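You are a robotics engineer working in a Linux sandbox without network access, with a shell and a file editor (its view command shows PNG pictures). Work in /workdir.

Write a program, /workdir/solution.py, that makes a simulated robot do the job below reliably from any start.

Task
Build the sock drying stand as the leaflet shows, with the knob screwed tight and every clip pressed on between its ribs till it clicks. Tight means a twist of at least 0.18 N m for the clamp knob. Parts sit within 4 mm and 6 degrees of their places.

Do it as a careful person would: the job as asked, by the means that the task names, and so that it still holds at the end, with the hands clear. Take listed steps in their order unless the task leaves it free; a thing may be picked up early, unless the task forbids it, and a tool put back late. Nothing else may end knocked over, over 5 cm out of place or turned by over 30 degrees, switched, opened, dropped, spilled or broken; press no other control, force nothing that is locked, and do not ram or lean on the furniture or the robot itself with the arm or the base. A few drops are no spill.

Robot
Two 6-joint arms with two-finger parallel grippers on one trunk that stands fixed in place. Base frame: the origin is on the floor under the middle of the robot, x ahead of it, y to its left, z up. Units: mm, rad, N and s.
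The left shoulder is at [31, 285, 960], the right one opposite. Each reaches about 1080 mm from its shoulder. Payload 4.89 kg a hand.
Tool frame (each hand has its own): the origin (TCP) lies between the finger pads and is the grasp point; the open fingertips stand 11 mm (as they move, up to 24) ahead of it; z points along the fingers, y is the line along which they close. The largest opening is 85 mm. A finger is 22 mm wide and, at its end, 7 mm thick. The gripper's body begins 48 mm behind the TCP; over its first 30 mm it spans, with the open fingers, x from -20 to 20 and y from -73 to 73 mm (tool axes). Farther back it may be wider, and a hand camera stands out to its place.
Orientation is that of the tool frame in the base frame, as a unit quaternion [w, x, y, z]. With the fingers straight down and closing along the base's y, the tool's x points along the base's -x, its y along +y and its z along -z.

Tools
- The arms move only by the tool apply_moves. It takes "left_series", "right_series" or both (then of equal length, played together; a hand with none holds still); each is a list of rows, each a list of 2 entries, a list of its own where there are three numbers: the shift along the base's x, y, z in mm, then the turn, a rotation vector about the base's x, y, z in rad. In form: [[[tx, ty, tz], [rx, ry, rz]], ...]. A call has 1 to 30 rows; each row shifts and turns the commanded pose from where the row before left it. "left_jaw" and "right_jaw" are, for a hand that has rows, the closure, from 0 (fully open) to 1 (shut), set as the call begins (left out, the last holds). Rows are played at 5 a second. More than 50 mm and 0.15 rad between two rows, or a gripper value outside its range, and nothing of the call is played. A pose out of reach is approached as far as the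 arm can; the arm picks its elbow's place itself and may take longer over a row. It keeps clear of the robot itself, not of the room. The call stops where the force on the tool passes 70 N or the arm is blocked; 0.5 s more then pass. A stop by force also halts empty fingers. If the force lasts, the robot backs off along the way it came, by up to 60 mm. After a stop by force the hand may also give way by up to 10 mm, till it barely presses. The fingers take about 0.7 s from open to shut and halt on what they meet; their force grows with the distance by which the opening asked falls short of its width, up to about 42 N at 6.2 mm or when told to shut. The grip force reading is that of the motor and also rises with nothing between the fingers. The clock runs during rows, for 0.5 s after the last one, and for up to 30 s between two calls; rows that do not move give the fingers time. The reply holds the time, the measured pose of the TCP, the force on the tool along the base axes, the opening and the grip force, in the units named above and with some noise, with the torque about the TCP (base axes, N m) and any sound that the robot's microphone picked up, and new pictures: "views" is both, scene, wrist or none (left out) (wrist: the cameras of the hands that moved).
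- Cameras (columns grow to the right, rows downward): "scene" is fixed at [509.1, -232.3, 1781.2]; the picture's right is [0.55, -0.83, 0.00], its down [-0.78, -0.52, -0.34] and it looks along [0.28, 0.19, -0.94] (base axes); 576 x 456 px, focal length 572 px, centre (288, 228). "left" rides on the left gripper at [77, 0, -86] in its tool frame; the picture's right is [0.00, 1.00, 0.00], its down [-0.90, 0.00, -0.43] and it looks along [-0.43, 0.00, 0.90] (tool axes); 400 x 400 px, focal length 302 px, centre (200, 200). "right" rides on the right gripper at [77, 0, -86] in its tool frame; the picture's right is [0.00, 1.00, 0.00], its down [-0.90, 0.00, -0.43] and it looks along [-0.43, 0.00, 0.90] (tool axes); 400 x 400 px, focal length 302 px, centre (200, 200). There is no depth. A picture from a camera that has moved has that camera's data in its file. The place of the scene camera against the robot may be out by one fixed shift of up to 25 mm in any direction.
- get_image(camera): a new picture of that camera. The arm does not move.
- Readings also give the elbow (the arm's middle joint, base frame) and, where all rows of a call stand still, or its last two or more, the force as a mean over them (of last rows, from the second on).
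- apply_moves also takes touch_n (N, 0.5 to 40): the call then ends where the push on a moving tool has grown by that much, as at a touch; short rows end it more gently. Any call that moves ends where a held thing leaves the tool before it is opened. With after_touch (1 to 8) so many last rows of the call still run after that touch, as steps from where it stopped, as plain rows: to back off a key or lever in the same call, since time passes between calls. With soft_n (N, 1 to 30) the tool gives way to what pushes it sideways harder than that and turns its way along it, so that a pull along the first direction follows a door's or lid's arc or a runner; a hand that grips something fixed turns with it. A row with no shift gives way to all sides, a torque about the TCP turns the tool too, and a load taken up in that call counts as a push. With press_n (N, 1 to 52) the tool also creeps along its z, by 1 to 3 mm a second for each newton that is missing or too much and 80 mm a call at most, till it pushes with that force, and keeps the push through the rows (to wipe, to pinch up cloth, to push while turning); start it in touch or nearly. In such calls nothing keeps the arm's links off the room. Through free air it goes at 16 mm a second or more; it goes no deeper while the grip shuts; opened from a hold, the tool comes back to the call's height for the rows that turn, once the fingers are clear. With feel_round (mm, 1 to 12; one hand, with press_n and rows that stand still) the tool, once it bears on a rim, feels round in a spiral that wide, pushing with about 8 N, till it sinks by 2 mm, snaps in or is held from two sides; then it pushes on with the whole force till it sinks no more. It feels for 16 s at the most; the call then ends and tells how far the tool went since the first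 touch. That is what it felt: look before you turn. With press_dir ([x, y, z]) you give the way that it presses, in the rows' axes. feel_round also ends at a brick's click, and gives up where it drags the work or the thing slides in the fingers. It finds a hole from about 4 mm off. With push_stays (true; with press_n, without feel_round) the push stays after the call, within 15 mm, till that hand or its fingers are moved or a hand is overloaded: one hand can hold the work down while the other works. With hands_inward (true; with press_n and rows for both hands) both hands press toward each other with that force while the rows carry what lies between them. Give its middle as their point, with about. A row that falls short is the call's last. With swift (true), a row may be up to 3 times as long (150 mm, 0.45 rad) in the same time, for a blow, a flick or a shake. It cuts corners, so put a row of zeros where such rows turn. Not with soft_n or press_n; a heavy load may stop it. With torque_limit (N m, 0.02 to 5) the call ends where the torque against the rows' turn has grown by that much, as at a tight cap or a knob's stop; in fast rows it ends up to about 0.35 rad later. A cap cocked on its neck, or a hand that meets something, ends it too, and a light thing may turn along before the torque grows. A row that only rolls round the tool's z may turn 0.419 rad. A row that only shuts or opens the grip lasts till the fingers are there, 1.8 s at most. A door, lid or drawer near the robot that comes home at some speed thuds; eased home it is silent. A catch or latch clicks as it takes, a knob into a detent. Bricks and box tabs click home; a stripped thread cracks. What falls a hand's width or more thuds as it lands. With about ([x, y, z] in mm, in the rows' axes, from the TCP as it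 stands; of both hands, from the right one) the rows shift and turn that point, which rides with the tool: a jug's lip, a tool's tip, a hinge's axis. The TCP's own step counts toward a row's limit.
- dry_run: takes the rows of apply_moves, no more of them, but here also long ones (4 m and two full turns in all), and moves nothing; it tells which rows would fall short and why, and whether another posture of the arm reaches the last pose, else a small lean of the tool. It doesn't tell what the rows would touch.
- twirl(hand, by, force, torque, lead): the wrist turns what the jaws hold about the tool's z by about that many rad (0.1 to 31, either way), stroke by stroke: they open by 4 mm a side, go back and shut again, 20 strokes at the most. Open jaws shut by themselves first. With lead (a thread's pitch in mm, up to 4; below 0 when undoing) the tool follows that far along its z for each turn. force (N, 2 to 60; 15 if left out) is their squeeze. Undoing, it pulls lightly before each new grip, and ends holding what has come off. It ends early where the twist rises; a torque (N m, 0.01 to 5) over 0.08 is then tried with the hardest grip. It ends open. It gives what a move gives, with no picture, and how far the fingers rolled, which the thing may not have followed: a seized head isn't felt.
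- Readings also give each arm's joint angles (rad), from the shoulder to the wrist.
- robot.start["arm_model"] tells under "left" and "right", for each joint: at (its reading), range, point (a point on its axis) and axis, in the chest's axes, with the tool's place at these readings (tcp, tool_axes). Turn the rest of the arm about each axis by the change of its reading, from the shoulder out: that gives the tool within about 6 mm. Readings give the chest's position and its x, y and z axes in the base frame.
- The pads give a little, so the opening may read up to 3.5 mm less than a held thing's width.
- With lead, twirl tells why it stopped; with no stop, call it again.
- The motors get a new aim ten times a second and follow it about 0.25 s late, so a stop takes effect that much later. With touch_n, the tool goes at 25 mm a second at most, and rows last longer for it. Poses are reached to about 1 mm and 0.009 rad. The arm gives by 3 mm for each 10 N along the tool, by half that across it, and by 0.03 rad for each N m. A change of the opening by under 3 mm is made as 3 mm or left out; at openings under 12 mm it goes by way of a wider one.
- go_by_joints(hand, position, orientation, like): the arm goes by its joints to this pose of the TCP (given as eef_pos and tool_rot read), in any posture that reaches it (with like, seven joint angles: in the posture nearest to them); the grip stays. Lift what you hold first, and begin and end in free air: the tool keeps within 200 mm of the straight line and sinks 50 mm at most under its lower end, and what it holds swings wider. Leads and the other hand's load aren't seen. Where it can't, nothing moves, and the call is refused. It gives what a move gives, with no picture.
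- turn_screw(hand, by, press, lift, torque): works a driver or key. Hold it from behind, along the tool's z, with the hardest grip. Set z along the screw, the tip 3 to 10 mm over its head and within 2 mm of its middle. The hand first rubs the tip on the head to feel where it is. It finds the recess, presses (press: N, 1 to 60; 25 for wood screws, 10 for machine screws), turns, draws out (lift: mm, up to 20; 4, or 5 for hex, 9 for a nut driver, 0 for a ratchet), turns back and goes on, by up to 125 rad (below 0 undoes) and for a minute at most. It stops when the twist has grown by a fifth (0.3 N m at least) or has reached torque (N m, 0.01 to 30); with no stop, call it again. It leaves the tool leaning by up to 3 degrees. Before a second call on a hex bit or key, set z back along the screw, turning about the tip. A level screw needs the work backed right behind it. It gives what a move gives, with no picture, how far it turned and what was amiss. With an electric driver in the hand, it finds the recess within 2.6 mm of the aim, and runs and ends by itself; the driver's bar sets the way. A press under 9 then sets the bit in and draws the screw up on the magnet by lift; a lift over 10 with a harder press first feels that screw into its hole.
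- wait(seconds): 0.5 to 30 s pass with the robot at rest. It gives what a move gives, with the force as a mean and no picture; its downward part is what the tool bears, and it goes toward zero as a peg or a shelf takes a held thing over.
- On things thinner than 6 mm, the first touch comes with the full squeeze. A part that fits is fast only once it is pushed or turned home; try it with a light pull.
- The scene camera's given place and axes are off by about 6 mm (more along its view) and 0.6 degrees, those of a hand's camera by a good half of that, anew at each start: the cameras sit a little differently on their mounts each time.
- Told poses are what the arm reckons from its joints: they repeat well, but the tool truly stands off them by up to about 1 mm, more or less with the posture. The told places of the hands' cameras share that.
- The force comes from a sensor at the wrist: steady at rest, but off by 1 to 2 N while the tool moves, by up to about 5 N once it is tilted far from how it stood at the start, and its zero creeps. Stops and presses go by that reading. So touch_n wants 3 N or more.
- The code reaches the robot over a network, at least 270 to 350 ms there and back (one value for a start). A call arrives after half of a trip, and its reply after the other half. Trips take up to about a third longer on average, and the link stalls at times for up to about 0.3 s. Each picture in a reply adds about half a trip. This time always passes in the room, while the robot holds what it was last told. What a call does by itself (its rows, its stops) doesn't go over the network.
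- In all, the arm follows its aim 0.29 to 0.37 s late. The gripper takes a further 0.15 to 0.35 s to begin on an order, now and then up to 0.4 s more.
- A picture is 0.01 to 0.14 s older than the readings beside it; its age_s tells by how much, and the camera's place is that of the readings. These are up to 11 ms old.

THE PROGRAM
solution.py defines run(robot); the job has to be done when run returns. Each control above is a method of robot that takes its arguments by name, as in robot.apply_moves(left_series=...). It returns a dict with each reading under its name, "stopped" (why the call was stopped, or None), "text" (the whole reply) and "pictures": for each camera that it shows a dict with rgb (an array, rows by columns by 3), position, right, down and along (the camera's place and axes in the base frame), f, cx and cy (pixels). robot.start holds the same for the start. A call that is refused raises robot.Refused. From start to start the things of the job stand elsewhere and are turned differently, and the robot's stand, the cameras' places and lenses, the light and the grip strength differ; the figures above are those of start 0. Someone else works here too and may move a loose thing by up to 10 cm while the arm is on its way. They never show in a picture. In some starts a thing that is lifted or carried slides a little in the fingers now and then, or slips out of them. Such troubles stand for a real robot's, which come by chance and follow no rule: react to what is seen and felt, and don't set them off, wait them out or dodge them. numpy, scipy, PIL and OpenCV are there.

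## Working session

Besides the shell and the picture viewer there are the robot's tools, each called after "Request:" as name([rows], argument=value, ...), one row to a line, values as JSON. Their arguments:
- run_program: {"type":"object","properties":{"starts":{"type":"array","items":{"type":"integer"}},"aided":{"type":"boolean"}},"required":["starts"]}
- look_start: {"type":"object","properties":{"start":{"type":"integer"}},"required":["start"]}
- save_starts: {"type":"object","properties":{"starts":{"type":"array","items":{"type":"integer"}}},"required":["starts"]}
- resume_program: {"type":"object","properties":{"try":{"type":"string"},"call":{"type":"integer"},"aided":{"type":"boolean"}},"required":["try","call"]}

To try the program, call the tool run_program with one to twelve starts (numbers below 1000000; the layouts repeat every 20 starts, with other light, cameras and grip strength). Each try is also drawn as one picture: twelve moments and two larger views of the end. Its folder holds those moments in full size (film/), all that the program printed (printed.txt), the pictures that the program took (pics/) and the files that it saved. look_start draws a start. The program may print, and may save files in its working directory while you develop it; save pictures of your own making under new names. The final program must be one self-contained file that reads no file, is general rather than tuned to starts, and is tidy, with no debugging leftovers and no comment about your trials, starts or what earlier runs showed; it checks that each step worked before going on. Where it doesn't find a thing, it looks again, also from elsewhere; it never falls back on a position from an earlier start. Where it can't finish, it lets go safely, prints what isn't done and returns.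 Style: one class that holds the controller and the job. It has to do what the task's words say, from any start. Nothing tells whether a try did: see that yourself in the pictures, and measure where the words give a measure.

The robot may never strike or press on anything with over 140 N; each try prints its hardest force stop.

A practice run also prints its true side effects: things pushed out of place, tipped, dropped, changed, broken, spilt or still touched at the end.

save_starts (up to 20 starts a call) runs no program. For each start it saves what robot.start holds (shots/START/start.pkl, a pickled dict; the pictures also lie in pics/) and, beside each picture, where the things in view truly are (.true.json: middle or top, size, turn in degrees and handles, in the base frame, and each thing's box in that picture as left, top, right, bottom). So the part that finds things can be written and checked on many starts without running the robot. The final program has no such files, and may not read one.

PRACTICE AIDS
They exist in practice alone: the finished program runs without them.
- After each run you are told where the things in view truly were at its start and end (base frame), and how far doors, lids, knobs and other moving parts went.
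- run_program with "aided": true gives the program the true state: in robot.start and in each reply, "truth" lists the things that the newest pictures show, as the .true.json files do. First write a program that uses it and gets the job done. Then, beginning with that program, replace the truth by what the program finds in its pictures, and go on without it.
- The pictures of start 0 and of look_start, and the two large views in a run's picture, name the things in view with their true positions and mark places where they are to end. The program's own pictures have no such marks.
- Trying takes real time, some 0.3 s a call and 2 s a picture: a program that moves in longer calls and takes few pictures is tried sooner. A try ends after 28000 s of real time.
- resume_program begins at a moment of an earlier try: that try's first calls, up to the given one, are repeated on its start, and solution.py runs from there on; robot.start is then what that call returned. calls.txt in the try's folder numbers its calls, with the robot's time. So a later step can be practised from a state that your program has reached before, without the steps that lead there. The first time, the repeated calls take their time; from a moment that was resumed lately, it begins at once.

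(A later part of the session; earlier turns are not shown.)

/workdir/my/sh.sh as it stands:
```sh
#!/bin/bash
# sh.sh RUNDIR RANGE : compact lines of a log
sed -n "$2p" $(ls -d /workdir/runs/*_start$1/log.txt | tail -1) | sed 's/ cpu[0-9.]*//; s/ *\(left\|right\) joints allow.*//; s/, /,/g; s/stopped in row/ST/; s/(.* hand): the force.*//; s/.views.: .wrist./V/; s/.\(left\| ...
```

```bash
cd /workdir; echo 313; my/sh.sh 313 150,200 210; tail -22 runs/016_start313/log.txt | cut -c1-150; cat my/show.py
```

```text
313
    #78 t245.4 r n1 {j0.65} p[762.2,-71.4,982.5] F[0.1,-0.6,0.3] Tz0.03 o30.0 g0.0
    #79 t247.4 r n5 {V} p[761.7,-71.5,1030.4] F[0.3,-0.1,-0.1] Tz0.01 o30.0 g0.1
  refit pole@[713.0,-59.0,752.0] -> fit(n522 s0.87 w0.89) err[-0.5,1.0,-0.5] yaw-13/167.0 tilt1/1
  refit hub@[716.0,-60.0,930.0] -> fit(n530 s0.89 w0.90) err[-0.6,0.5,0.0] yaw-13/77.0 tilt3/2
  refit arm@[713.0,-80.0,954.0] -> fit(n111 s0.94 w0.55) err[0.3,0.6,-1.5] yaw-103/-103.0 tilt5/4
  refit arm@[722.0,-41.0,954.0] -> fit(n104 s0.96 w0.85) err[-0.1,0.1,-0.6] yaw77/77.0 tilt4/4
  refit arm@[736.0,-65.0,953.0] -> fit(n109 s0.92 w0.13) err[-0.3,0.6,1.5] yaw-13/-13.0 tilt3/5
  fit_seated arm@[736.0,-65.0,953.0] -> fit(n108 s0.99 w0.95) err[-0.3,0.6,1.5] yaw-13/-13.0 tilt3/5
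rake arm@[1022.0,274.0,746.0] left dir[0.48,-0.04,-0.88] shift[-75.0,6.0,0.0] n84
    #80 t251.4 r n12 {} p[520.2,-450.4,1049.8] F[0.5,0.1,0.2] Tz0.01 o30.0 g0.1
    #81 t255.4 l n15 {V,j1.0} p[1007.5,338.3,835.9] F[1.8,0.9,-0.7] Tz-0.13 o0.0 g29.3
  refit arm@[1020.0,273.0,746.0] -> fit(n180 s0.83 w0.41) err[1.3,-0.7,-0.0] yaw89/89.0 tilt90/90
    #82 t259.9 l n16 {T} p[1039.5,335.0,774.2] F[1.4,0.1,0.1] Tz-0.05 o0.0 g30.0
    #83 t264.1 l n16 {T} p[965.2,340.8,773.7] F[2.2,0.5,-0.7] Tz-0.11 o0.0 g29.9
    #84 t266.1 l n5 {} p[964.4,340.6,834.0] F[1.6,0.7,-0.7] Tz-0.09 o0.0 g29.5
search 
  found_seated arm@[967.0,278.0,746.0] -> False err[-51.0,4.0,-0.0] yaw89/89.0 tilt90/90
    #85 t268.3 l n6 {V,j0.0} p[905.6,345.3,953.0] F[1.2,0.5,-0.2] Tz-0.06 o85.2 g0.1
  restore arm@[949.0,280.0,746.0] -> None err[1.6,1.2,0.0] yaw91/91.0 tilt90/90
rake arm@[949.0,280.0,746.0] left dir[0.48,-0.04,-0.88] shift[-110.0,10.0,0.0] n14
    #86 t271.9 l n6 {V,j1.0} p[932.9,394.7,836.6] F[1.6,0.1,-0.7] Tz-0.06 o0.0 g20.6
  refit arm@[948.0,281.0,746.0] -> fit(n115 s0.90 w0.43) err[1.8,1.5,0.0] yaw90/91.0 tilt90/90
    #87 t276.6 l n17 {T} p[967.5,392.5,773.0] F[1.4,0.5,-0.9] Tz-0.07 o0.0 g21.1
    #88 t282.4 l n24 {T} p[856.7,401.6,772.6] F[2.0,0.2,-1.0] Tz-0.07 o0.0 g21.0
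    #89 t284.4 l n5 {} p[856.7,401.5,833.0] F[1.7,0.5,-1.2] Tz-0.1 o0.0 g22.0
search 
  found_seated arm@[871.0,287.0,746.0] -> False err[-75.9,8.1,0.0] yaw90/91.0 tilt90/90
    #90 t286.8 l n7 {V,j0.0} p[869.1,349.5,962.1] F[0.2,0.1,0.2] Tz0.02 o84.8 g0.2
  restore arm@[965.0,349.0,746.0] -> None err[2.7,1.7,0.0] yaw163/164.0 tilt90/90
rake arm@[965.0,349.0,746.0] left dir[0.0,0.0,-1.0] shift[-110.0,7.0,0.0] n42
    #91 t290.5 l n6 {V,j1.0} p[961.5,384.0,842.6] F[0.2,0.1,-0.1] Tz-0.01 o0.0 g24.2
  refit arm@[964.0,349.0,746.0] -> fit(n140 s0.97 w0.88) err[1.7,1.5,0.0] yaw164/164.0 tilt90/90
    #92 t295.1 l n17 {T} p[961.1,384.1,771.7] F[0.7,0.6,-0.1] Tz0.0 o0.0 g24.6
    #93 t300.8 l n24 {T} p[851.1,391.3,771.8] F[0.6,0.4,-0.1] Tz-0.01 o0.0 g25.2
    #94 t302.8 l n5 {} p[850.7,391.1,831.9] F[0.7,0.4,-0.7] Tz0.0 o0.0 g24.2
search 
  found_seated arm@[887.0,354.0,746.0] -> False err[-75.1,6.6,0.0] yaw164/164.0 tilt90/90
    #95 t304.9 l n5 {V,j0.0} p[826.8,370.0,962.0] F[0.9,0.4,-0.2] Tz-0.02 o85.2 g0.0
  restore arm@[932.0,363.0,746.0] -> None err[1.0,1.5,0.0] yaw177/177.0 tilt90/90
!! Setback: no hand can get at the arm.
search 
  found_seated arm@[932.0,363.0,746.0] -> False err[1.0,1.5,0.0] yaw177/177.0 tilt90/90
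    #96 t308.4 l n4 {V,j0.0} p[869.6,365.7,961.7] F[0.4,0.5,0.6] Tz0.0 o85.2 g0.0
  restore arm@[932.0,363.0,746.0] -> None err[0.9,1.6,0.0] yaw177/177.0 tilt90/90
!! Setback: no hand can get at the arm.
search 
  found_seated arm@[932.0,363.0,746.0] -> False err[0.9,1.6,0.0] yaw177/177.0 tilt90/90
    #97 t313.9 l n14 {V,j0.0} p[870.1,366.7,962.1] F[0.9,0.3,0.2] Tz0.0 o85.2 g0.0
  restore arm@[930.0,363.0,746.0] -> None err[-0.6,1.1,0.0] yaw177/177.0 tilt90/90
!! Setback: no hand can get at the arm.
search 

!! Setback: no hand can get at the arm.
    #125 t443.1 cpu1.5 l n18 {} p[520.6, 450.5, 1049.5] F[1.4, 0.1, 0.3] Tz-0.03 o85.2 g0.1  left joints allow a turn about the tool's z of: [2.618, -
!! Not done: 1 x arm, 1 x knob, 4 x blue, 4 x yellow, the knob is not tight.
END 443.1 site [715.0, -60.0, 740.0] hd77.0 up[0.0, 0.0, 1.0]
   leaflet [1035.4, -12.1, 740.0] hd-9.0 up[0.0, 0.0, 1.0] False
   batten [846.1, 329.0, 740.0] hd89.5 up[-0.0, 0.0, 1.0] False
   hub [715.9, -60.3, 930.0] hd-13.2 up[-0.05, 0.01, 1.0] True
   pole [713.5, -58.9, 752.0] hd-13.1 up[-0.02, 0.0, 1.0] True
   knob [724.3, -270.4, 740.0] hd-5.1 up[-0.0, 0.0, 1.0] False
   arm [712.6, -80.3, 953.8] hd-103.2 up[-0.06, -0.05, 1.0] True
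   arm [721.8, -41.1, 954.1] hd76.7 up[-0.05, 0.05, 1.0] True
   arm [736.5, -65.3, 953.0] hd-13.2 up[-0.05, 0.01, 1.0] True
   blue [826.9, -317.2, 748.0] hd46.5 up[-1.0, -0.0, 0.0] False
   blue [851.3, -224.2, 740.0] hd106.2 up[-0.0, -0.0, 1.0] False
   blue [909.0, -64.5, 748.0] hd-125.7 up[-1.0, 0.0, -0.0] False
   blue [799.6, -395.2, 740.0] hd110.3 up[0.0, -0.0, 1.0] False
   yellow [922.1, -179.9, 740.0] hd62.8 up[0.0, 0.0, 1.0] False
   yellow [1002.1, -368.0, 748.0] hd175.4 up[-1.0, -0.0, 0.0] False
   yellow [1029.6, -275.5, 740.0] hd91.2 up[-0.0, -0.0, 1.0] False
   yellow [941.9, -245.6, 740.0] hd82.7 up[-0.0, -0.0, 1.0] False
   wall [0.0, 853.9, 0.0] hd0.0 up[0.0, 0.0, 1.0] False
   foot [716.3, -59.7, 740.0] hd76.9 up[0.0, -0.0, 1.0] False
"""show.py folder n1 n2 ... : pictures of calls with the belief of the NEXT picture-less overlay"""
exec(open('/workdir/my/dev.py').read())
def replies(d):
    f=open(d+'/replies.pkl','rb'); out=[]
    try:
        while 1: out.append(pickle.load(f))
    except (EOFError,pickle.UnpicklingError): pass
    return out
def view_of(r):
    h,p=next(iter(r['pictures'].items())); p=dict(p); p['rgb']=cv2.imdecode(p['rgb'],1)
    return make_view(p,tool_of(r,h),r[h+'_opening'],r['mounts'][h])
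def belief(r): return [make_thing(k,a) for k,a,b in r['belief']]
if __name__=='__main__' and len(sys.argv)>1:
    ims=[]; ov=True; sc=1.3
    for a in sys.argv[1:]:
        if a=='-n': ov=False
        elif a.startswith('x'): sc=float(a[1:])
        elif not a.isdigit():
            d=a if '/' in a else sorted(glob.glob(f'/workdir/runs/*_start{a[1:]}'))[-1]; R={r['n']:r for r in replies(d)[1:]}
        else:
            r=R[int(a)]; v=view_of(r); im=overlay(v,belief(r) if ov else [],sc); cv2.putText(im,d.split('/')[-1][-8:]+' #'+a,(4,14),0,.5,(0,255,0),1); ims.append(im)
    cv2.imwrite('/workdir/tmp/a.png',grid(ims,min(len(ims),max(1,int(1650/(400*sc))))))
```

```bash
cd /workdir; export OPENBLAS_NUM_THREADS=1; python3 my/show.py s315 -n 61 62 68 s304 282 s313 96 s305 $(grep -n 'did not get' -B6 runs/016_start305/log.txt | grep "'views'" | sed 's/.*#\([0-9]*\) .*/\1/' | head -1) x1.3; cat src/c_plan.py | sed -n 150,346p
```

```text
def route(arm, start, end, things, other, opening, load, front, margin):
    """The tool poses, one a row, of the shortest free way between two postures, or None.

    A load is carried well in from the front, so that it is over the table if it falls.
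    """
    def gaps(joints):
        spheres = body(arm, joints, opening, load)
        return np.column_stack([clearance(spheres, [], None, CRUISE), clearance(spheres, things, other)])

    @functools.lru_cache(maxsize=None)
    def free(a, b):
        return (gaps(joint_way(arm, postures[a], postures[b], 3)) > np.minimum(needed[a], needed[b])).all()

    (first, first_costs), (last, last_costs) = (vias(arm, joints, bool(load)) for joints in (start, end))
    postures = np.vstack([start, end, first, last])
    places, room = forward(arm, postures)[0][:, :3, 3], gaps(postures)
    needed = np.vstack([np.minimum(margin, room[:2]) - 2, np.full_like(room[2:], margin)])
    lengths = np.hypot(cdist(places, places), 200 * cdist(postures, postures, "chebyshev"))
    for share in (0.15, 0.5, 0.85) if load else ():
        lengths *= 1 + ramp(np.add.outer(share * places[:, 0], (1 - share) * places[:, 0]) - front, 120, 10)
    lengths += np.where((room > needed).all(1), np.concatenate([(1, 1), first_costs, last_costs]), np.inf)
    for _ in range(500):
        previous, way = dijkstra(lengths, indices=0, return_predecessors=True)[1], [1]
        while way[0] > 0:
            way.insert(0, previous[way[0]])
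        if way[0] < 0:
            break
        legs = list(zip(way, way[1:]))
        barred = next((leg for leg in sorted(legs, key=min) if not free(*leg)), None)
        if not barred:
            return list(forward(arm, np.vstack([joint_way(arm, postures[a], postures[b]) for a, b in legs]))[0])
        lengths[barred] = np.inf
    return None


def way_out(arm, tool, direction, least, things, opening, load=None, other=None, spare=STRETCHED):
    """The nearest pose in free air, least or more along a straight line that the hand can follow."""
    other = arm.neighbour if other is None else other
    for lengths in np.arange(0, 324, 12).reshape(3, -1):
        tools = np.array([shifted(tool, length * direction) for length in lengths])
        joints = solve(arm, tools, spare)
        reached = np.isnan(joints[:, 0]).cumsum() == 0
        if not reached[0]:
            return None
        spheres = body(arm, joints[reached], opening, load)
        gaps = clearance(spheres, things, other)
        if lengths[0] == 0:
            needed = min(1, gaps[0] - 1) if load else 1    # a load starts out in touch with what bears it
        for at, length, gap, low in zip(tools, lengths, gaps, clearance(spheres, [], None, CRUISE)):
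            if gap < needed:
                return None
            if length >= least and min(gap, low) > FREE and (
                    load or clearance(body(arm, solve(arm, at), 10), things)[0] > FREE / 2):
                return at
        if not reached[-1]:
            return None
    return None


# ---------------------------------------------------------------------------- grasps and seats

TILTS = np.array([0, 15, -15, 30, -30, 45, -45, 60, -60]) * DEGREE
SLACK = 18.0               # how much wider than a part the fingers open


def hold(closing, width, bite, beyond, toward=-Z, angles=(0, 180), final=(-1, -1), camera=0 * X,
         limit=np.inf, cost=0.0):
    """One way to hold a part, in its own axes.

    The fingers close on that width with their tips so far beyond the bite point.  They point at
    one of the angles (degrees) from toward, and reach no farther that way than limit.  At the
    final angles, with the camera on that side, the hand can put the part into its seat.
    """
    return Record(**locals())


CLIP_HOLDS = [hold(Y, 21, (0, 0, 46), 9, angles=(0, 95), final=(0, 31), limit=-36),
              hold(X, 16, (0, 0, 40), 8, cost=1), hold(Z, 53, (0, 0, 26.5), 4, cost=3)]
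HOLDS = dict(
    foot=[hold(axis, 32, (0, 0, 31), 10, limit=-15) for axis in (X, Y)],
    pole=[hold(axis, 16, (0, 0, z), 5, angles=angles, final=(40, 61), camera=-Z, cost=(z - 75) / 50 + more)
          for axis in (X, Y) for z in (75, 105, 135) for angles, more in (((0, 52), 0), ((52, 180), 0.6))],
    hub=[hold(axis, 58, (0, 0, 12), 5, final=(0, 31)) for axis in (X, Y)],
    arm=[hold(Y, 12, (28, 0, 7), 4.5, final=(0, 31), camera=-X, limit=-1.5, angles=(0, 70)),
         hold(Y, 12, (80, 0, 7), 4.5, cost=1), hold(Z, 14, (80, 0, 7), 5), hold(Z, 14, (22, 0, 7), 5, cost=1),
         hold(X, 8, (0, 0, -8), 4, toward=Z, angles=(40, 50), cost=3)],
    knob=[way for axis in drum(1, (0,), 16)[1:8:2] for way in (
        hold(axis, 34.5, (0, 0, 15), 8, angles=(0, 95), final=(0, 16), limit=-6.5),
        hold(axis, 48, (0, 0, 2), 6, toward=Z, angles=(0, 95), cost=2))],
    blue=CLIP_HOLDS, yellow=CLIP_HOLDS)


def grasps(kind, at, floor):
    """The grasps of a part in a pose that keep the fingers above a floor; their poses are in its axes."""
    up = at[2, :3]
    for way in HOLDS[kind]:
        if abs(way.closing @ up) > 0.3:
            continue
        down = unit((way.closing @ up) * way.closing - up)
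        for tilt in TILTS:
            pointing = turn(tilt * way.closing) @ down
            angle = np.arccos(np.clip(pointing @ way.toward, -1, 1)) / DEGREE
            if not way.angles[0] <= angle <= way.angles[1]:
                continue
            corners = way.bite + way.beyond * pointing + np.outer((11, -11), np.cross(way.closing, pointing))
            corners -= way.toward * max(0, (corners @ way.toward).max() - way.limit)
            corners -= down * max(0, floor + 2.5 - placed(at, corners)[:, 2].min())
            for side in (1, -1):
                axes = tool_axes(pointing, side * way.closing)
                yield Record(pose=pose(corners.mean(0) - fingertip(way.width) * pointing, axes), width=way.width,
                             final=way.final[0] <= angle <= way.final[1] and axes[:, 0] @ way.camera >= 0,
                             cost=way.cost + 2 * tilt ** 2)


def hooks(part, base):
    """Ways to set the shut fingers behind a part and draw it along, best towards an arm's base.

    Each has the points of the part that will go with the fingers.
    """
    points = placed(part.pose, part_points(part.kind))
    low = points[:, 2].min() + 6.5
    for swing, tilt, share in itertools.product((0, 0.5, -0.5, 1, -1, 1.6, -1.6), (0, 0.5, 0.78), (0.5, 0.13, 0.87)):
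        pull = turn(swing * Z) @ unit((base - middle_of(part)) * (1, 1, 0))
        side = np.cross(pull, Z)
        across = points @ side - np.interp(share, (0, 1), ((points @ side).min(), (points @ side).max()))
        near = np.abs(across) < 16
        behind = (points @ pull - np.tan(tilt) * np.maximum(points[:, 2] - low, 0))[near].min() - 3.5 - 11 * np.cos(tilt)
        tip = behind * pull + (points[0] @ side - across[0]) * side + (low + 11 * np.sin(tilt)) * Z
        pointing = -np.cos(tilt) * Z - np.sin(tilt) * pull
        for closing in (side, -side):
            tool = pose(tip - fingertip(0) * pointing, tool_axes(pointing, closing))
            yield Record(pose=inverse(part.pose) @ tool, pull=pull, points=points if share == 0.5 else points[near],
                         cost=2 * abs(swing) + tilt + 2 * abs(share - 0.5))


def hands_fit(first, second):
    """Whether two open hands can be at these grasps of one part at the same time."""
    a, b = (hand_spheres(round(grasp.width + SLACK)) for grasp in (first, second))
    return (cdist(placed(first.pose, a[:, :3]), placed(second.pose, b[:, :3])) - a[:, 3:] - b[:, 3]).min() > 2


def seat(base, places, turns, rise, entry, rim, window, aside=0.0):
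    """Where a kind goes on the part that bears it, and in how many turns about its own z.

    The hand stops to look at rise above the seat, and so far aside that the held part does not
    hide the other.  The part may first touch at entry.  At rim it passes only if it is within
    about window of the middle.
    """
    return Record(base=base, rise=rise, entry=entry, rim=rim, window=window, aside=aside,
                  poses=[place @ pose(rotation=2 * np.pi * k / turns * Z) for place in places for k in range(turns)])


THREAD, PITCH = 7.5, 1.25      # how far the knob goes down the stud once the threads meet, and how far a turn
SEATS = dict(
    pole=seat("foot", [pose((0, 0, 12))], 4, 52, 32, 32, 0.7),
    hub=seat("pole", [pose((0, 0, 178))], 4, 71, 53, 23, 0.7, 28),
    arm=seat("hub", [pose(rotation=k * QUARTER * Z) @ pose((20, 0, 24)) for k in range(4)], 1, 50, 20, 20, 1.7, 8),
    knob=seat("pole", [pose((0, 0, 216 + THREAD))], 4, 27, 7.5, 7.5, 0.7, 15),
    blue=seat("arm", [pose((52.4, 0, -34))], 2, 69, 51, 44, 2),
    yellow=seat("arm", [pose((108.4, 0, -34))], 2, 69, 51, 44, 2))
CLIPS = ("blue", "yellow")
COUNTS = dict(foot=1, batten=1, hub=1, pole=1, knob=1, arm=4, blue=4, yellow=4)

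# The rests in which a part may be set down, each with the number of regrasps that it then still needs.
SET_DOWN = {kind: list(zip(ranks, RESTS[kind])) for kind, ranks in dict(
    pole=(0,), hub=(0, 1), knob=(0, 2, 1), arm=(1, 1, 0), blue=(0, 1), yellow=(0, 1)).items()}
SITE_HEADING = -13 * DEGREE    # the stand's arms then lie aslant to the reach of both hands

# The height at which a part pivots in its seat, and the play that it has there.
PLAY = dict(pole=(16, (0.7, 0.7, 1e-3, 0.02, 0.02, 0.03)), hub=(12, (0.3, 0.3, 1e-3, 0.03, 0.03, 0.02)),
            arm=(0, (0.2, 0.2, 1e-3, 1e-3, 0.04, 0.03)))


def seat_pose(kind, base, place):
    """The upright pose over which a part goes down into a seat of a base that may lean."""
    at, entry = base.pose @ place, SEATS[kind].entry
    return pose(placed(at, entry * Z) - entry * Z, heading_of(at) * Z)


def search_odds(tool, spread):
    """A grid of level offsets, and how likely a seat lies at each, for these spreads along a tool's x and y."""
    steps = np.arange(-6, 6.1, 0.25)
    offsets = box(steps, steps, (0,)).reshape(len(steps), -1, 3)
    across = unit(tool[:3, 1] * (1, 1, 0))
    distances = norm(offsets @ np.array([np.cross(across, Z), across]).T / spread, axis=-1)
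    return offsets, (1 + distances ** 2 / 4) ** -3


def finished_stand(at):
    """The parts of the whole stand, with its foot in this pose."""
    things = [make_thing("foot", at)]
    for kind, where in SEATS.items():
        places = {tuple(place[:3, 3].round()): place for place in where.poses}.values()
        things += [make_thing(kind, base.pose @ place) for base in things if base.kind == where.base for place in places]
    return things
```

View /workdir/tmp/a.png

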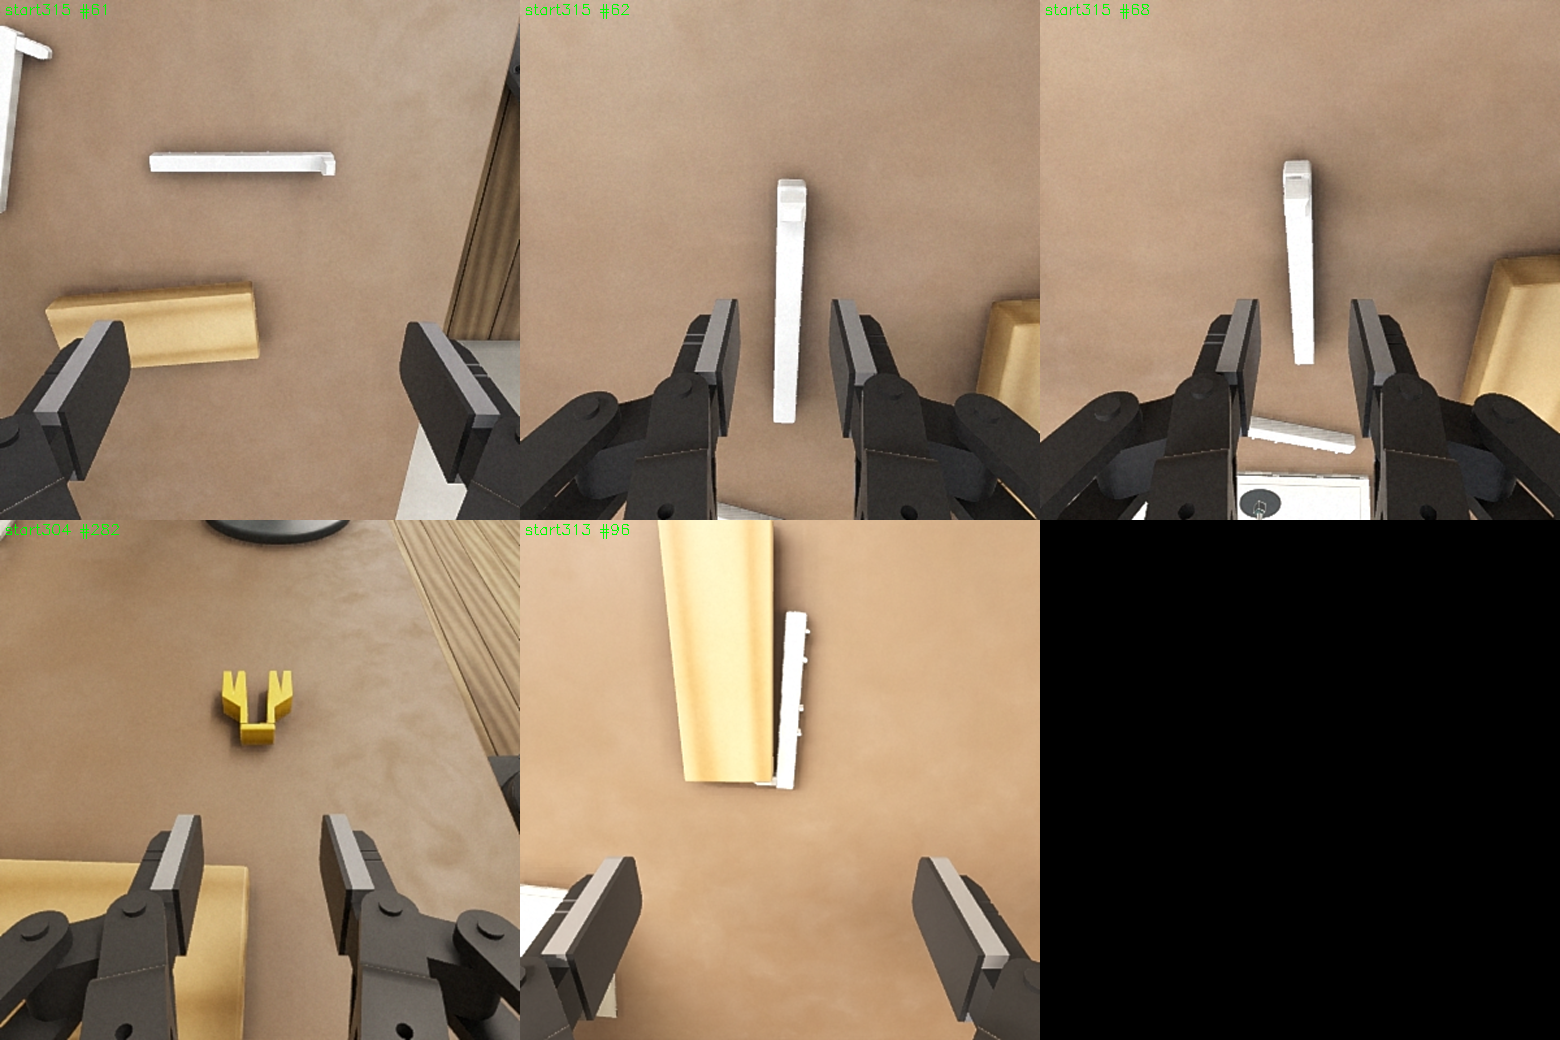

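```bash
cd /workdir; echo 305; my/sh.sh 305 180,275 200 | grep -v "refit \(pole\|hub\)\|found_seated\|^take\|^search" | cut -c1-175; echo 300;  my/sh.sh 300 148,232 200 | grep -v '^    #\|refit \(pole\|hub\)\|found_seated\|^search' | cut -c1-175
```

```text
305
carry_out plan(arm@[1022.0,171.0,746.0] up[0.0,1.0,-0.0] left w14 dir[0.26,0.03,-0.97] cost1.2 HANDOVER@[686.0,229.0,860.0] seat@[705.0,-43.0,955.0])
    #94 t290.1 r n13 {} p[520.4,-450.2,1049.6] F[-0.5,0.0,0.2] Tz0.03 o30.0 g0.1
    #95 t294.3 l n16 {V,j0.62} p[917.6,168.3,838.8] F[0.9,-0.1,0.3] Tz0.01 o32.0 g0.1
  refit arm@[1024.0,171.0,746.0] -> fit(n154 s0.90 w0.88) err[-1.0,-0.5,-0.0] yaw-174/-174.0 tilt90/90
    #96 t298.9 l n17 {T} p[937.8,169.5,768.8] F[1.0,-0.2,1.0] Tz0.02 o32.0 g0.1
    #97 t300.7 l n1 {j1.0} p[937.7,169.5,768.7] F[0.8,-0.3,1.0] Tz0.03 o0.0 g30.8
    #98 t302.5 l n1 {j0.62} p[937.7,169.5,768.7] F[0.8,-0.2,0.9] Tz0.01 o32.0 g0.0
    #99 t304.3 l n4 {} p[919.5,167.6,839.5] F[0.8,0.0,0.4] Tz0.0 o32.0 g0.1
!! Setback: the fingers did not get the arm.
    #100 t306.4 l n5 {V,j0.0} p[902.1,180.1,952.3] F[0.5,0.1,-0.1] Tz-0.03 o85.2 g0.0
  restore arm@[1044.0,241.0,746.0] -> None err[-1.7,-0.1,-0.0] yaw-170/-170.0 tilt90/90
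carry_out plan(arm@[1044.0,241.0,746.0] up[0.0,1.0,-0.0] left w14 dir[0.26,0.04,-0.97] cost0.9 HANDOVER@[686.0,229.0,860.0] seat@[705.0,-43.0,955.0])
    #101 t309.4 l n5 {V,j0.62} p[940.5,230.4,838.4] F[0.8,-0.4,0.7] Tz0.02 o32.4 g0.1
  refit arm@[1045.0,241.0,746.0] -> fit(n156 s0.91 w0.89) err[-0.4,-0.2,-0.0] yaw-170/-170.0 tilt90/90
    #102 t314.1 l n17 {T} p[960.1,233.2,770.3] F[0.5,-0.3,0.5] Tz0.01 o32.4 g0.0
    #103 t315.9 l n1 {j1.0} p[960.1,233.2,770.4] F[0.7,-0.2,0.7] Tz0.02 o14.0 g37.3
hand_over left plan(arm@[1045.0,241.0,746.0] up[0.0,1.0,0.0] left w14 dir[0.25,0.04,-0.97] cost0.9 HANDOVER@[686.0,229.0,860.0] seat@[705.0,-43.0,955.0]) [959.1,233.4,841.1] h
    #104 t322.7 l n28 {V} p[762.1,200.9,896.5] F[-0.9,1.5,-0.1] Tz0.19 o14.0 g37.9
  see_held arm@[686.0,229.0,859.0] -> None err[1.2,-0.2,0.3] yaw-29/-29.0 tilt45/45
    #105 t328.0 r n20 {V,j0.65} p[675.4,174.8,917.2] F[-0.4,0.1,0.0] Tz-0.07 o29.6 g0.1
  refit arm@[686.0,230.0,860.0] -> fit(n120 s0.98 w0.98) err[0.2,-0.1,0.0] yaw-29/-29.0 tilt45/45
    #106 t331.6 r n12 {T} p[698.3,201.4,884.1] F[-0.5,-0.4,0.3] Tz-0.02 o29.6 g0.0
    #107 t333.2 r n1 {j1.0} p[698.3,201.2,883.9] F[-1.1,-1.4,-0.2] Tz-0.18 o12.0 g38.0
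    #108 t335.0 l n1 {j0.62} p[763.0,200.4,896.8] F[-1.3,1.5,-0.1] Tz0.21 o32.0 g0.1
    #109 t337.1 l n5 {V} p[783.5,227.3,930.5] F[-1.4,1.5,-0.1] Tz0.2 o32.0 g0.1
    #110 t342.3 l n20 {} p[520.3,450.6,1050.1] F[0.4,0.2,-0.1] Tz-0.01 o32.0 g0.1
seat_part right . None
    #111 t344.1 r n30 {} p[762.1,203.3,999.0] F[-0.6,-0.1,-0.4] Tz-0.08 o0.0 g31.0 ST 4 (right hand): the held thing left the tool; the commanded pose is now the
!! Setback: the arm slipped out of the hand.
    #112 t349.1 r n20 {} p[520.0,-449.9,1050.0] F[0.9,0.5,-0.5] Tz0.0 o0.0 g30.5
    #113 t352.9 l n14 {V,j0.0} p[803.6,202.7,962.1] F[0.2,0.4,0.3] Tz0.0 o84.8 g0.0
  restore arm@[750.0,263.0,746.0] -> None err[-3.3,7.0,-12.0] yaw13/13.0 tilt90/180
carry_out plan(arm@[750.0,263.0,746.0] up[0.0,1.0,-0.0] left w8 dir[0.16,-0.69,-0.71] cost5.7 HANDOVER@[692.0,339.0,961.0] seat@[705.0,-43.0,955.0])
    #114 t356.9 l n9 {V,j0.69} p[728.9,350.9,835.5] F[0.0,1.1,0.1] Tz-0.04 o26.4 g0.1
  refit arm@[750.0,263.0,746.0] -> fit(n168 s0.47 w0.20) err[-3.3,7.0,-12.0] yaw13/13.0 tilt90/180
!! Setback: the arm is not where it was.
    #115 t360.3 l n10 {V,j0.0} p[809.7,277.8,961.9] F[-0.3,0.4,0.1] Tz-0.02 o85.2 g0.0
  restore arm@[755.0,252.0,760.0] -> None err[1.3,-3.3,-8.9] yaw15/13.0 tilt9/180
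carry_out plan(arm@[755.0,252.0,760.0] up[-0.2,0.0,1.0] left w12 dir[-0.0,0.0,-1.0] cost2.6 SETDOWN@[745.7,159.8,760.1] hd30.0 up[-0.15,0.0,0.99])
    #116 t366.2 l n18 {V,j0.65} p[783.3,260.0,831.6] F[0.3,-0.1,0.3] Tz0.02 o30.4 g0.2
  refit arm@[752.0,255.0,760.0] -> fit(n177 s0.93 w0.54) err[-1.8,-1.6,-8.9] yaw14/13.0 tilt9/180
    #117 t369.9 l n12 {T} p[780.2,262.0,783.9] F[0.3,0.4,0.2] Tz0.01 o30.4 g0.1
    #118 t371.7 l n1 {j1.0} p[780.2,262.0,784.0] F[0.3,0.4,0.5] Tz0.01 o0.0 g30.6
    #119 t373.4 l n1 {j0.65} p[780.2,262.0,784.0] F[0.4,0.2,0.5] Tz0.02 o30.0 g0.0
    #120 t375.0 l n3 {} p[780.1,262.0,831.4] F[0.2,0.5,-0.3] Tz0.0 o30.0 g0.1
!! Setback: the fingers did not get the arm.
    #121 t377.4 l n7 {V,j0.0} p[810.6,269.5,962.1] F[0.0,0.2,-0.1] Tz-0.01 o85.2 g0.1
  restore arm@[752.0,253.0,760.0] -> None err[-2.2,-3.5,-8.9] yaw14/13.0 tilt9/180
carry_out plan(arm@[752.0,253.0,760.0] up[-0.2,0.0,1.0] left w12 dir[-0.0,0.0,-1.0] cost1.8 SETDOWN@[745.7,159.8,760.1] hd30.0 up[-0.15,0.0,0.99])
    #122 t381.3 l n6 {V,j0.65} p[780.2,259.2,831.2] F[0.0,0.3,0.4] Tz-0.01 o29.6 g0.1
  refit arm@[752.0,255.0,760.0] -> fit(n171 s0.93 w0.67) err[-1.8,-1.7,-8.9] yaw13/13.0 tilt9/180
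    #123 t384.9 l n12 {T} p[780.2,262.0,783.9] F[0.1,0.3,0.8] Tz0.02 o29.6 g0.0
    #124 t386.5 l n1 {j1.0} p[780.2,262.0,784.0] F[0.2,0.1,0.7] Tz0.01 o0.0 g30.6
    #125 t388.3 l n1 {j0.65} p[780.2,262.0,784.0] F[0.1,0.5,0.6] Tz0.02 o30.0 g0.1
    #126 t389.9 l n3 {} p[779.4,261.5,830.6] F[0.1,0.5,0.2] Tz-0.01 o30.0 g0.1
!! Setback: the fingers did not get the arm.
    #127 t393.4 l n12 {V,j0.0} p[811.7,269.4,962.3] F[0.4,0.3,0.1] Tz-0.01 o84.8 g0.0
  restore arm@[870.0,290.0,746.0] -> None err[-4.1,6.0,-12.0] yaw-167/13.0 tilt90/180
carry_out plan(arm@[870.0,290.0,746.0] up[-0.0,-1.0,-0.0] left w14 dir[-0.25,-0.06,-0.97] cost1.0 HANDOVER@[870.0,189.0,972.0] seat@[705.0,-43.0,955.0])
    #128 t397.9 l n12 {V,j0.62} p[816.2,269.9,838.9] F[-0.2,0.7,0.3] Tz0.04 o31.6 g0.2
  refit arm@[869.0,291.0,746.0] -> fit(n154 s0.86 w0.34) err[-4.3,7.1,-12.0] yaw-167/13.0 tilt90/180
    #129 t402.6 l n17 {T} p[798.6,266.7,769.5] F[-0.3,0.5,0.6] Tz0.04 o31.6 g0.0
    #130 t404.4 l n1 {j1.0} p[798.6,266.7,769.7] F[0.1,0.4,0.6] Tz0.03 o12.0 g38.1
hand_over left plan(arm@[869.0,291.0,746.0] up[-0.0,-1.0,-0.0] left w14 dir[-0.25,-0.06,-0.97] cost1.0 HANDOVER@[870.0,189.0,972.0] seat@[705.0,-43.0,955.0]) [798.2,265.8,841.
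    #131 t406.7 l n13 {V} p[790.6,240.6,888.5] F[-0.4,1.0,0.0] Tz0.05 o0.0 g30.8 ST 7 (left hand): the held thing left the tool; the commanded pose is now the
!! Setback: the arm slipped out of the hand.
    #132 t409.7 l n9 {V,j0.0} p[801.7,241.0,962.1] F[0.1,0.0,0.3] Tz-0.01 o85.2 g0.1
  restore arm@[736.0,199.0,746.0] -> None err[-1.8,0.2,0.0] yaw36/36.0 tilt90/90
carry_out plan(arm@[736.0,199.0,746.0] up[0.0,1.0,0.0] left w14 dir[0.0,-0.0,-1.0] cost0.3 HANDOVER@[678.0,199.0,961.0] seat@[705.0,-43.0,955.0])
    #133 t414.0 l n13 {V,j0.62} p[805.4,240.0,838.7] F[0.2,0.3,0.4] Tz0.03 o31.6 g0.2
  refit arm@[736.0,197.0,746.0] -> fit(n187 s0.97 w0.92) err[-1.1,-1.4,0.0] yaw36/36.0 tilt90/90
    #134 t418.6 l n17 {T} p[805.2,237.9,766.8] F[0.0,0.2,0.5] Tz0.03 o31.6 g0.0
    #135 t420.4 l n1 {j1.0} p[805.1,237.9,766.7] F[0.3,0.3,0.4] Tz0.01 o14.0 g37.9
hand_over left plan(arm@[736.0,197.0,746.0] up[-0.0,1.0,-0.0] left w14 dir[-0.0,-0.0,-1.0] cost0.3 HANDOVER@[678.0,199.0,961.0] seat@[705.0,-43.0,955.0]) [804.7,239.9,839.1] h
    #136 t424.1 l n13 {V} p[757.5,209.6,980.8] F[-0.5,1.4,-0.1] Tz0.02 o14.0 g37.9
  see_held arm@[679.0,200.0,962.0] -> None err[-0.4,0.3,0.3] yaw-0/0.0 tilt45/45
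    #137 t429.0 r n18 {V,j0.65} p[707.2,147.2,1014.6] F[-0.5,1.2,0.3] Tz-0.02 o30.0 g0.0

300
  refit arm@[724.0,-71.0,954.0] -> fit(n51 s1.00 w1.00) err[1.1,0.5,0.2] yaw-103/-103.0 tilt2/3
  refit arm@[732.0,-32.0,954.0] -> fit(n160 s0.96 w0.76) err[1.3,0.5,-0.3] yaw77/77.0 tilt2/3
  fit_seated arm@[732.0,-32.0,954.0] -> fit(n159 s0.99 w0.99) err[1.3,0.5,-0.3] yaw77/77.0 tilt2/3
carry_out plan(arm@[1071.0,141.0,746.0] up[0.0,1.0,0.0] left w8 dir[0.69,-0.16,-0.71] cost5.2 HANDOVER@[748.0,199.0,1071.0] seat@[748.0,-56.0,954.0])
  refit arm@[1071.0,141.0,746.0] -> fit(n153 s0.28 w0.23) err[5.3,-5.2,-0.0] yaw77/80.0 tilt90/90
!! Setback: the arm is not where it was.
  restore arm@[1068.0,142.0,746.0] -> None err[-0.7,-4.0,-0.0] yaw80/80.0 tilt90/90
carry_out plan(arm@[1068.0,142.0,746.0] up[0.0,1.0,-0.0] left w8 dir[0.7,-0.12,-0.71] cost4.7 HANDOVER@[748.0,199.0,1071.0] seat@[748.0,-56.0,954.0])
  refit arm@[1070.0,143.0,746.0] -> fit(n148 s0.48 w0.47) err[5.2,-3.1,-0.0] yaw76/80.0 tilt90/90
take left arm@[1070.0,143.0,746.0] .
hand_over left plan(arm@[1070.0,143.0,746.0] up[0.0,1.0,-0.0] left w8 dir[0.69,-0.17,-0.71] cost4.7 HANDOVER@[748.0,199.0,1071.0] seat@[748.0,-56.0,954.0]) [1048.1,148.6,839.7
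  see_held arm@[748.0,200.0,1071.0] -> None err[-0.7,-0.9,-0.8] yaw0/1.0 tilt67/67
  refit arm@[749.0,199.0,1071.0] -> fit(n56 s0.39 w0.31) err[-0.4,-1.1,-0.1] yaw0/1.0 tilt68/67
  refit arm@[749.0,199.0,1071.0] -> fit(n56 s0.40 w0.33) err[-0.4,-1.1,-0.1] yaw0/1.0 tilt68/67
take right arm@[749.0,199.0,1071.0] .
seat_part right . None
  see_held arm@[755.0,-58.0,1005.0] -> None err[-1.0,-0.2,0.5] yaw-13/-13.0 tilt0/0
  refit arm@[722.0,-72.0,954.0] -> fit(n103 s0.99 w0.99) err[-0.6,-0.1,-0.5] yaw-103/-103.0 tilt3/3
  refit arm@[731.0,-32.0,954.0] -> fit(n103 s0.98 w0.92) err[-0.4,-0.1,0.8] yaw77/77.0 tilt2/3
  push_home arm@[746.0,-57.0,954.0] -> True err[-9.8,0.4,-49.9] yaw-13/-13.0 tilt0/0
  refit arm@[727.0,-73.0,954.0] -> fit(n108 s0.92 w0.84) err[-0.5,0.2,-0.1] yaw-103/-103.0 tilt4/4
  refit arm@[735.0,-33.0,954.0] -> fit(n106 s0.94 w0.79) err[-0.0,0.2,-0.7] yaw77/77.0 tilt4/4
  refit arm@[750.0,-57.0,953.0] -> fit(n122 s0.90 w0.18) err[-0.4,-0.3,2.8] yaw-13/-13.0 tilt3/6
  fit_seated arm@[750.0,-57.0,953.0] -> fit(n122 s0.90 w0.23) err[-0.4,-0.3,2.8] yaw-13/-13.0 tilt3/6
rake arm@[1013.0,290.0,746.0] left dir[0.7,-0.05,-0.71] shift[-110.0,8.0,0.0] n14
  refit arm@[1013.0,290.0,746.0] -> fit(n159 s0.63 w0.28) err[19.2,-3.5,-3.0] yaw87/81.0 tilt90/9
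!! Setback: the arm is not where it was.
  restore arm@[1006.0,292.0,746.0] -> None err[15.9,-1.4,-3.0] yaw84/81.0 tilt90/9
rake arm@[1006.0,292.0,746.0] left dir[0.48,-0.03,-0.88] shift[-110.0,8.0,0.0] n14
  refit arm@[1006.0,292.0,746.0] -> fit(n171 s0.59 w0.22) err[15.9,-1.4,-3.0] yaw84/81.0 tilt90/9
!! Setback: the arm is not where it was.
  restore arm@[1019.0,415.0,746.0] -> None err[16.2,-1.8,-3.0] yaw-96/81.0 tilt90/9
rake arm@[1019.0,415.0,746.0] left dir[0.48,-0.03,-0.88] shift[-110.0,8.0,0.0] n24
  refit arm@[1019.0,415.0,746.0] -> fit(n176 s0.59 w0.26) err[16.2,-1.8,-3.0] yaw-96/81.0 tilt90/9
!! Setback: the arm is not where it was.
  restore arm@[1019.0,415.0,746.0] -> None err[16.0,-1.6,-3.0] yaw-96/81.0 tilt90/9
rake arm@[1019.0,415.0,746.0] left dir[0.48,-0.03,-0.88] shift[-110.0,8.0,0.0] n24
  refit arm@[1019.0,415.0,746.0] -> fit(n174 s0.61 w0.25) err[16.0,-1.6,-3.0] yaw-96/81.0 tilt90/9
!! Setback: the arm is not where it was.
  restore arm@[986.0,296.0,760.0] -> None err[-2.3,1.3,0.1] yaw81/81.0 tilt9/9
rake arm@[986.0,296.0,760.0] left dir[0.44,0.2,-0.88] shift[-68.0,-31.0,0.0] n21
```

```bash
cd /workdir; sed -n 60,208p src/a_geom.py; sed -n 60,149p src/c_plan.py
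```

```text
def heading_of(at):
    return np.arctan2(at[1, 0] - at[0, 1], at[0, 0] + at[1, 1])


def apart(a, b):
    """The level distance between points."""
    return norm((np.asarray(a) - b)[..., :2], axis=-1)


def tool_axes(pointing, closing):
    return np.column_stack([np.cross(closing, pointing), closing, pointing])


def box(xs, ys, zs):
    return np.array(list(itertools.product(xs, ys, zs)), float)


def square(half, zs):
    return box((-half, half), (-half, half), zs)


def drum(radius, zs, sides):
    angles = np.arange(sides) * 2 * np.pi / sides
    return np.array([(radius * np.cos(a), radius * np.sin(a), z) for z in zs for a in angles])


def slab(half, outline):
    """A solid of an outline in (y, z) that reaches equally far to both sides along x."""
    return np.array([(x, y, z) for x in (-half, half) for y, z in outline], float)


def rectangle(x, y, half_x, half_y, z):
    return np.array([(x + a * half_x, y + b * half_y, z)
                     for a, b in ((1, 1), (-1, 1), (-1, -1), (1, -1))], float)


def make_shape(solids, rims=()):
    """A union of convex solids (colour, corners), with the rims (colour, loop, facing) of holes.

    Each edge keeps the two planes that meet in it and a point on its near side.  A rim's
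    second plane faces no camera, so that it counts as an outline whenever its face is seen.
    """
    planes, edges = [], []
    for colour, corners in solids:
        faces = ConvexHull(corners).equations
        faces = faces[np.unique(faces.round(3) + 0.0, axis=0, return_index=True)[1]]
        planes.append(faces)
        touches = np.abs(corners @ faces[:, :3].T + faces[:, 3]) < 1e-2
        for i, j in zip(*np.nonzero(np.triu(touches.astype(int) @ touches.T > 1, 1))):
            first, second = faces[touches[i] & touches[j]][:2]
            edges.append((corners[i], corners[j], first, second, corners.mean(0), colour, False))
    for colour, loop, facing in rims:
        for a, b in zip(loop, np.roll(loop, -1, 0)):
            edges.append((a, b, np.append(facing, -facing @ a), (0, 0, 0, -1),
                          a + b - loop.mean(0), colour, True))
    most = max(map(len, planes))
    corners = np.vstack([points for _, points in solids])
    middle = (corners.min(0) + corners.max(0)) / 2
    names = ("a", "b", "first", "second", "near", "colour", "rim")
    return Record(
        colours=np.array([colour for colour, _ in solids]), corners=corners,
        splits=np.cumsum([len(points) for _, points in solids])[:-1],
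        planes=np.array([np.pad(faces, ((0, most - len(faces)), (0, 0)), "edge") for faces in planes]),
        edges=Record(**dict(zip(names, map(np.array, zip(*edges))))),
        middle=middle, half=corners.max(0) - middle, radius=norm(corners - middle, axis=1).max())


def distance_to(thing, points):
    """A lower bound of each point's distance from a thing, negative within it."""
    shape, local = thing.shape, placed(inverse(thing.pose), points)
    by_faces = (shape.planes[..., :3] @ local.T + shape.planes[..., 3:]).max(1).min(0)
    by_box = norm(np.maximum(np.abs(local - shape.middle) - shape.half, 0), axis=1)
    return np.where(by_box > 0, np.maximum(by_faces, by_box), by_faces)


def middle_of(thing):
    return placed(thing.pose, thing.shape.middle)


# ---------------------------------------------------------------------------- the things

BATTEN_TOP = 24.0
DISC_TOP = 12.0


def clip_shape(colour):
    leg = ([(6.5, 34), (10.5, 34), (10.5, 48), (6.5, 48)],
           [(8.5, 0), (13.4, 0), (15.8, 23), (15.8, 29.76), (10.5, 34), (6.5, 34), (6.5, 30)],
           [(18.3, 0), (23, 0), (23, 24), (15.8, 29.76), (15.8, 23)])
    return make_shape([(colour, box((-8, 8), (-10.5, 10.5), (48, 53)))]
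                      + [(colour, slab(8, [(side * y, z) for y, z in outline]))
                         for outline in leg for side in (1, -1)])


SHAPES = dict(
    foot=make_shape([("grey", np.vstack([drum(85, (0, 8.6), 64), drum(81, (DISC_TOP,), 64)])),
                     ("grey", square(16, (DISC_TOP, 44)))],
                    [("grey", rectangle(0, 0, 8.5, 8.5, 44), Z)]),
    pole=make_shape([("mirror", square(8, (0, 201))), ("steel", drum(4, (201, 231), 8)),
                     ("white", box((-8.1, -7.9), (-8, 8), (0, 201))),
                     ("teal", square(13, (32, 38))), ("teal", square(13, (172, 178)))]),
    hub=make_shape([("teal", square(29, (0, 24)))],
                   [("teal", rectangle(*hole, z), facing) for z, facing in ((24, Z), (0, -Z))
                    for hole in ((0, 0, 8.5, 8.5), (20, 0, 4.5, 5.5), (-20, 0, 4.5, 5.5),
                                 (0, 20, 5.5, 4.5), (0, -20, 5.5, 4.5))]),
    arm=make_shape([("white", box((-6, 130), (-6, 6), (0, 14))),
                    ("white", np.vstack([box((-4, 4), (-5, 5), (0, -16)), box((-2.5, 2.5), (-3.5, 3.5), (-20,))]))]
                   + [("white", box((x - 1, x + 1), (-6, 6), (14, 17))) for x in (41.7, 62.2, 98, 118.3)]),
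    knob=make_shape([("teal", drum(24.2, (0, 4), 24)), ("teal", drum(16.3, (4, 22), 24))]
                    + [("teal", box((-18, 18), (-1.8, 1.8), (4, 22)) @ turn(k * QUARTER / 2 * Z)) for k in range(4)],
                    [("teal", drum(4.25, (z,), 8), facing) for z, facing in ((22, Z), (0, -Z))]),
    blue=clip_shape("blue"),
    yellow=clip_shape("yellow"),
    batten=make_shape([("tan", box((-35, 35), (-90, 90), (0, BATTEN_TOP)))]),
    leaflet=make_shape([("white", np.vstack([box((0, 200), (-210, 210), (0,)), box((100,), (-210, 210), (266,))]))]),
    wall=make_shape([("white", box((-300, 1500), (0, 200), (TABLE, 1800)))]))


def make_thing(kind, at):
    """A thing; once it is built into the stand, base is the part that bears it."""
    return Record(kind=kind, shape=SHAPES[kind], pose=at, base=None, clicked=False)


def without(things, *unwanted):
    return [thing for thing in things if not any(thing is other for other in unwanted)]


def lying(kind, rotation):
    """The pose of a part that is so turned and lies on the table, its middle over the origin."""
    shape, at = SHAPES[kind], pose(rotation=rotation)
    x, y, _ = placed(at, shape.middle)
    return shifted(at, (-x, -y, TABLE - placed(at, shape.corners)[:, 2].min()))


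def fingertip(opening):
    """How far the fingertips stand ahead of the TCP."""
    return np.sqrt(57.1 ** 2 - (opening / 2 - 4.9) ** 2) - 32.5


@functools.lru_cache(maxsize=None)
def gripper_shape(opening):
    """The fingers as they hide things from the hand's own camera."""
    inner, tip = opening / 2, fingertip(opening)
    outlines = ((11, [(inner, tip), (inner + 7.5, tip), (inner + 7.5, tip - 37.5), (inner, tip - 37.5)]),
                (9, [(inner + 7, tip - 2), (inner + 16, tip - 12), (inner + 18, tip - 37), (inner + 7, tip - 37)]),
                (15, [(inner + 1, tip - 36), (inner + 18, tip - 28), (inner + 33, tip - 50), (inner + 1, tip - 52)]),
                (21, [(inner + 1, tip - 42), (inner + 33, tip - 46), (74, -78), (60, -100), (5, -100), (5, -85)]))
    return make_shape([("dark", slab(half, [(side * y, z) for y, z in outline]))
                       for half, outline in outlines for side in (1, -1)])
    tools = np.tile(np.eye(4), (len(heading), 1, 1))
    tools[:, :3] = np.stack([across, np.cross(pointing * arm.mirror, across), pointing * arm.mirror,
                             arm.base + (knuckle + WRIST * axis + HAND * pointing) * arm.mirror], -1)
    links = ([(k * upper + 138 * side, 70) for k in (0.5, 0.75, 1)]
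             + [(upper + k * fore + 7 * side, 62 - 12 * k) for k in np.linspace(0, 1, 9)]
             + [(knuckle - k * side, 52) for k in (160, 90, 45)] + [(knuckle + k * axis, 52) for k in (-30, 10, 55)])
    return tools, np.stack([np.column_stack([arm.base + centre * arm.mirror, np.full(len(centre), radius)])
                            for centre, radius in links], 1)


@functools.lru_cache(maxsize=None)
def hand_spheres(opening):
    """Spheres that cover the gripper, its camera and the last joint, in tool axes."""
    inner, tip = opening / 2, fingertip(opening)
    half = ([(x, inner + 3.75, tip - z, 3.75) for x in (-7, 0, 7) for z in (3.75, 12, 22, 32)]
            + [(x, inner + 10, tip - z, 8) for x in (-4, 4) for z in (16, 28)]
            + [(0, inner + 19, tip - 44, 17), (0, 25, -68, 23), (0, 53, -68, 24), (0, 38, -95, 32)])
    return np.array(half + [(x, -y, z, radius) for x, y, z, radius in half]
                    + [(0, 0, -70, 23), (66, 0, -100, 33), (86, 0, -103, 33)]
                    + [(0, 0, -z, 49) for z in (105, 140, 175, 210, 245, 275)])


@functools.lru_cache(maxsize=None)
def part_points(kind):
    """Points all along a part's edges."""
    edges = SHAPES[kind].edges
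    points = np.vstack([np.linspace(a, b, 2 + int(norm(b - a) / 10)) for a, b in zip(edges.a, edges.b)])
    return points[np.unique(np.round(points / 7) + 0.0, axis=0, return_index=True)[1]]


def body(arm, joints, opening, load=None):
    """For each row of joint angles, the spheres of the whole arm and of a load (kind, pose in the tool).

    With several openings, the fingers are covered at each of them.
    """
    tools, links = forward(arm, joints)
    own = np.vstack([hand_spheres(round(each)) for each in np.atleast_1d(opening)])
    if load:
        own = np.vstack([own, np.pad(placed(load[1], part_points(load[0])), ((0, 0), (0, 1)))])
    centres = own[:, :3] @ tools[:, :3, :3].transpose(0, 2, 1) + tools[:, None, :3, 3]
    return np.hstack([np.dstack([centres, np.tile(own[:, 3], (len(tools), 1))]), links])


def clearance(spheres, things, other=None, floor=TABLE):
    """For each row of spheres, its least gap to a floor, to things and to the other arm's spheres."""
    centres, radii = spheres[..., :3], spheres[..., 3]
    gaps = centres[..., 2] - radii - floor
    for thing in things:
        way = centres - middle_of(thing)
        near = dot(way, way) < (radii + thing.shape.radius + 2 * FREE) ** 2
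        if near.any():
            gaps[near] = np.minimum(gaps[near], distance_to(thing, centres[near]) - radii[near])
    if other is not None:
        ways = cdist(centres.reshape(-1, 3), other[:, :3]) - other[:, 3]
        gaps = np.minimum(gaps, ways.min(1).reshape(gaps.shape) - radii)
    return gaps.min(1)


def rows_needed(tools):
    """For each step between these poses, the share of a row that it takes."""
    tools = np.asarray(tools)
    cosines = ((tools[1:, :3, :3] * tools[:-1, :3, :3]).sum((1, 2)) - 1) / 2
    return np.maximum(norm(np.diff(tools[:, :3, 3], axis=0), axis=1) / ROW_SHIFT,
                      np.arccos(np.clip(cosines, -1, 1)) / ROW_TURN)


def straight(start, end, step=ROW_SHIFT):
    """The poses, one a row, along a straight way."""
    shift, rotation = end[:3, 3] - start[:3, 3], turn_between(start, end)
    count = int(max(norm(shift) / step, norm(rotation) / ROW_TURN)) + 1
    return [pose(start[:3, 3] + k / count * shift, turn(k / count * rotation) @ start[:3, :3])
            for k in range(1, count + 1)]


def joint_way(arm, start, end, per_row=1):
    """The joint angles, so many a row, of an even move of all joints."""
    rows = int(10 * rows_needed(forward(arm, np.linspace(start, end, 11))[0]).max()) + 1
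    return np.linspace(start, end, per_row * rows + 1)[1:]


def vias(arm, joints, laden):
    """Postures near this one that a way may lead through, and what each costs in mm of the way."""
    tool = forward(arm, joints)[0][0]
    inward, across = unit((arm.base - tool[:3, 3]) * (1, 1, 0)), -arm.mirror[1] * Y
    shifts = [0 * X, 50 * inward, 130 * inward, 150 * across, 300 * across] + [70 * X, 140 * X] * laden
    plain = solve(arm, [shifted(tool, up * Z + shift) for up in (25, 70, 130, 200, 280) for shift in shifts]
                  + [shifted(tool, -back * tool[:3, 2]) for back in (40, 90)])
    postures = np.vstack([plain, joints + STRAYS])
    within = ((postures > arm.limits[:, 0] + STRETCHED) & (postures < arm.limits[:, 1] - STRETCHED)).all(1)
    return postures[within], np.repeat((10, 400), (len(plain), len(STRAYS)))[within]
```

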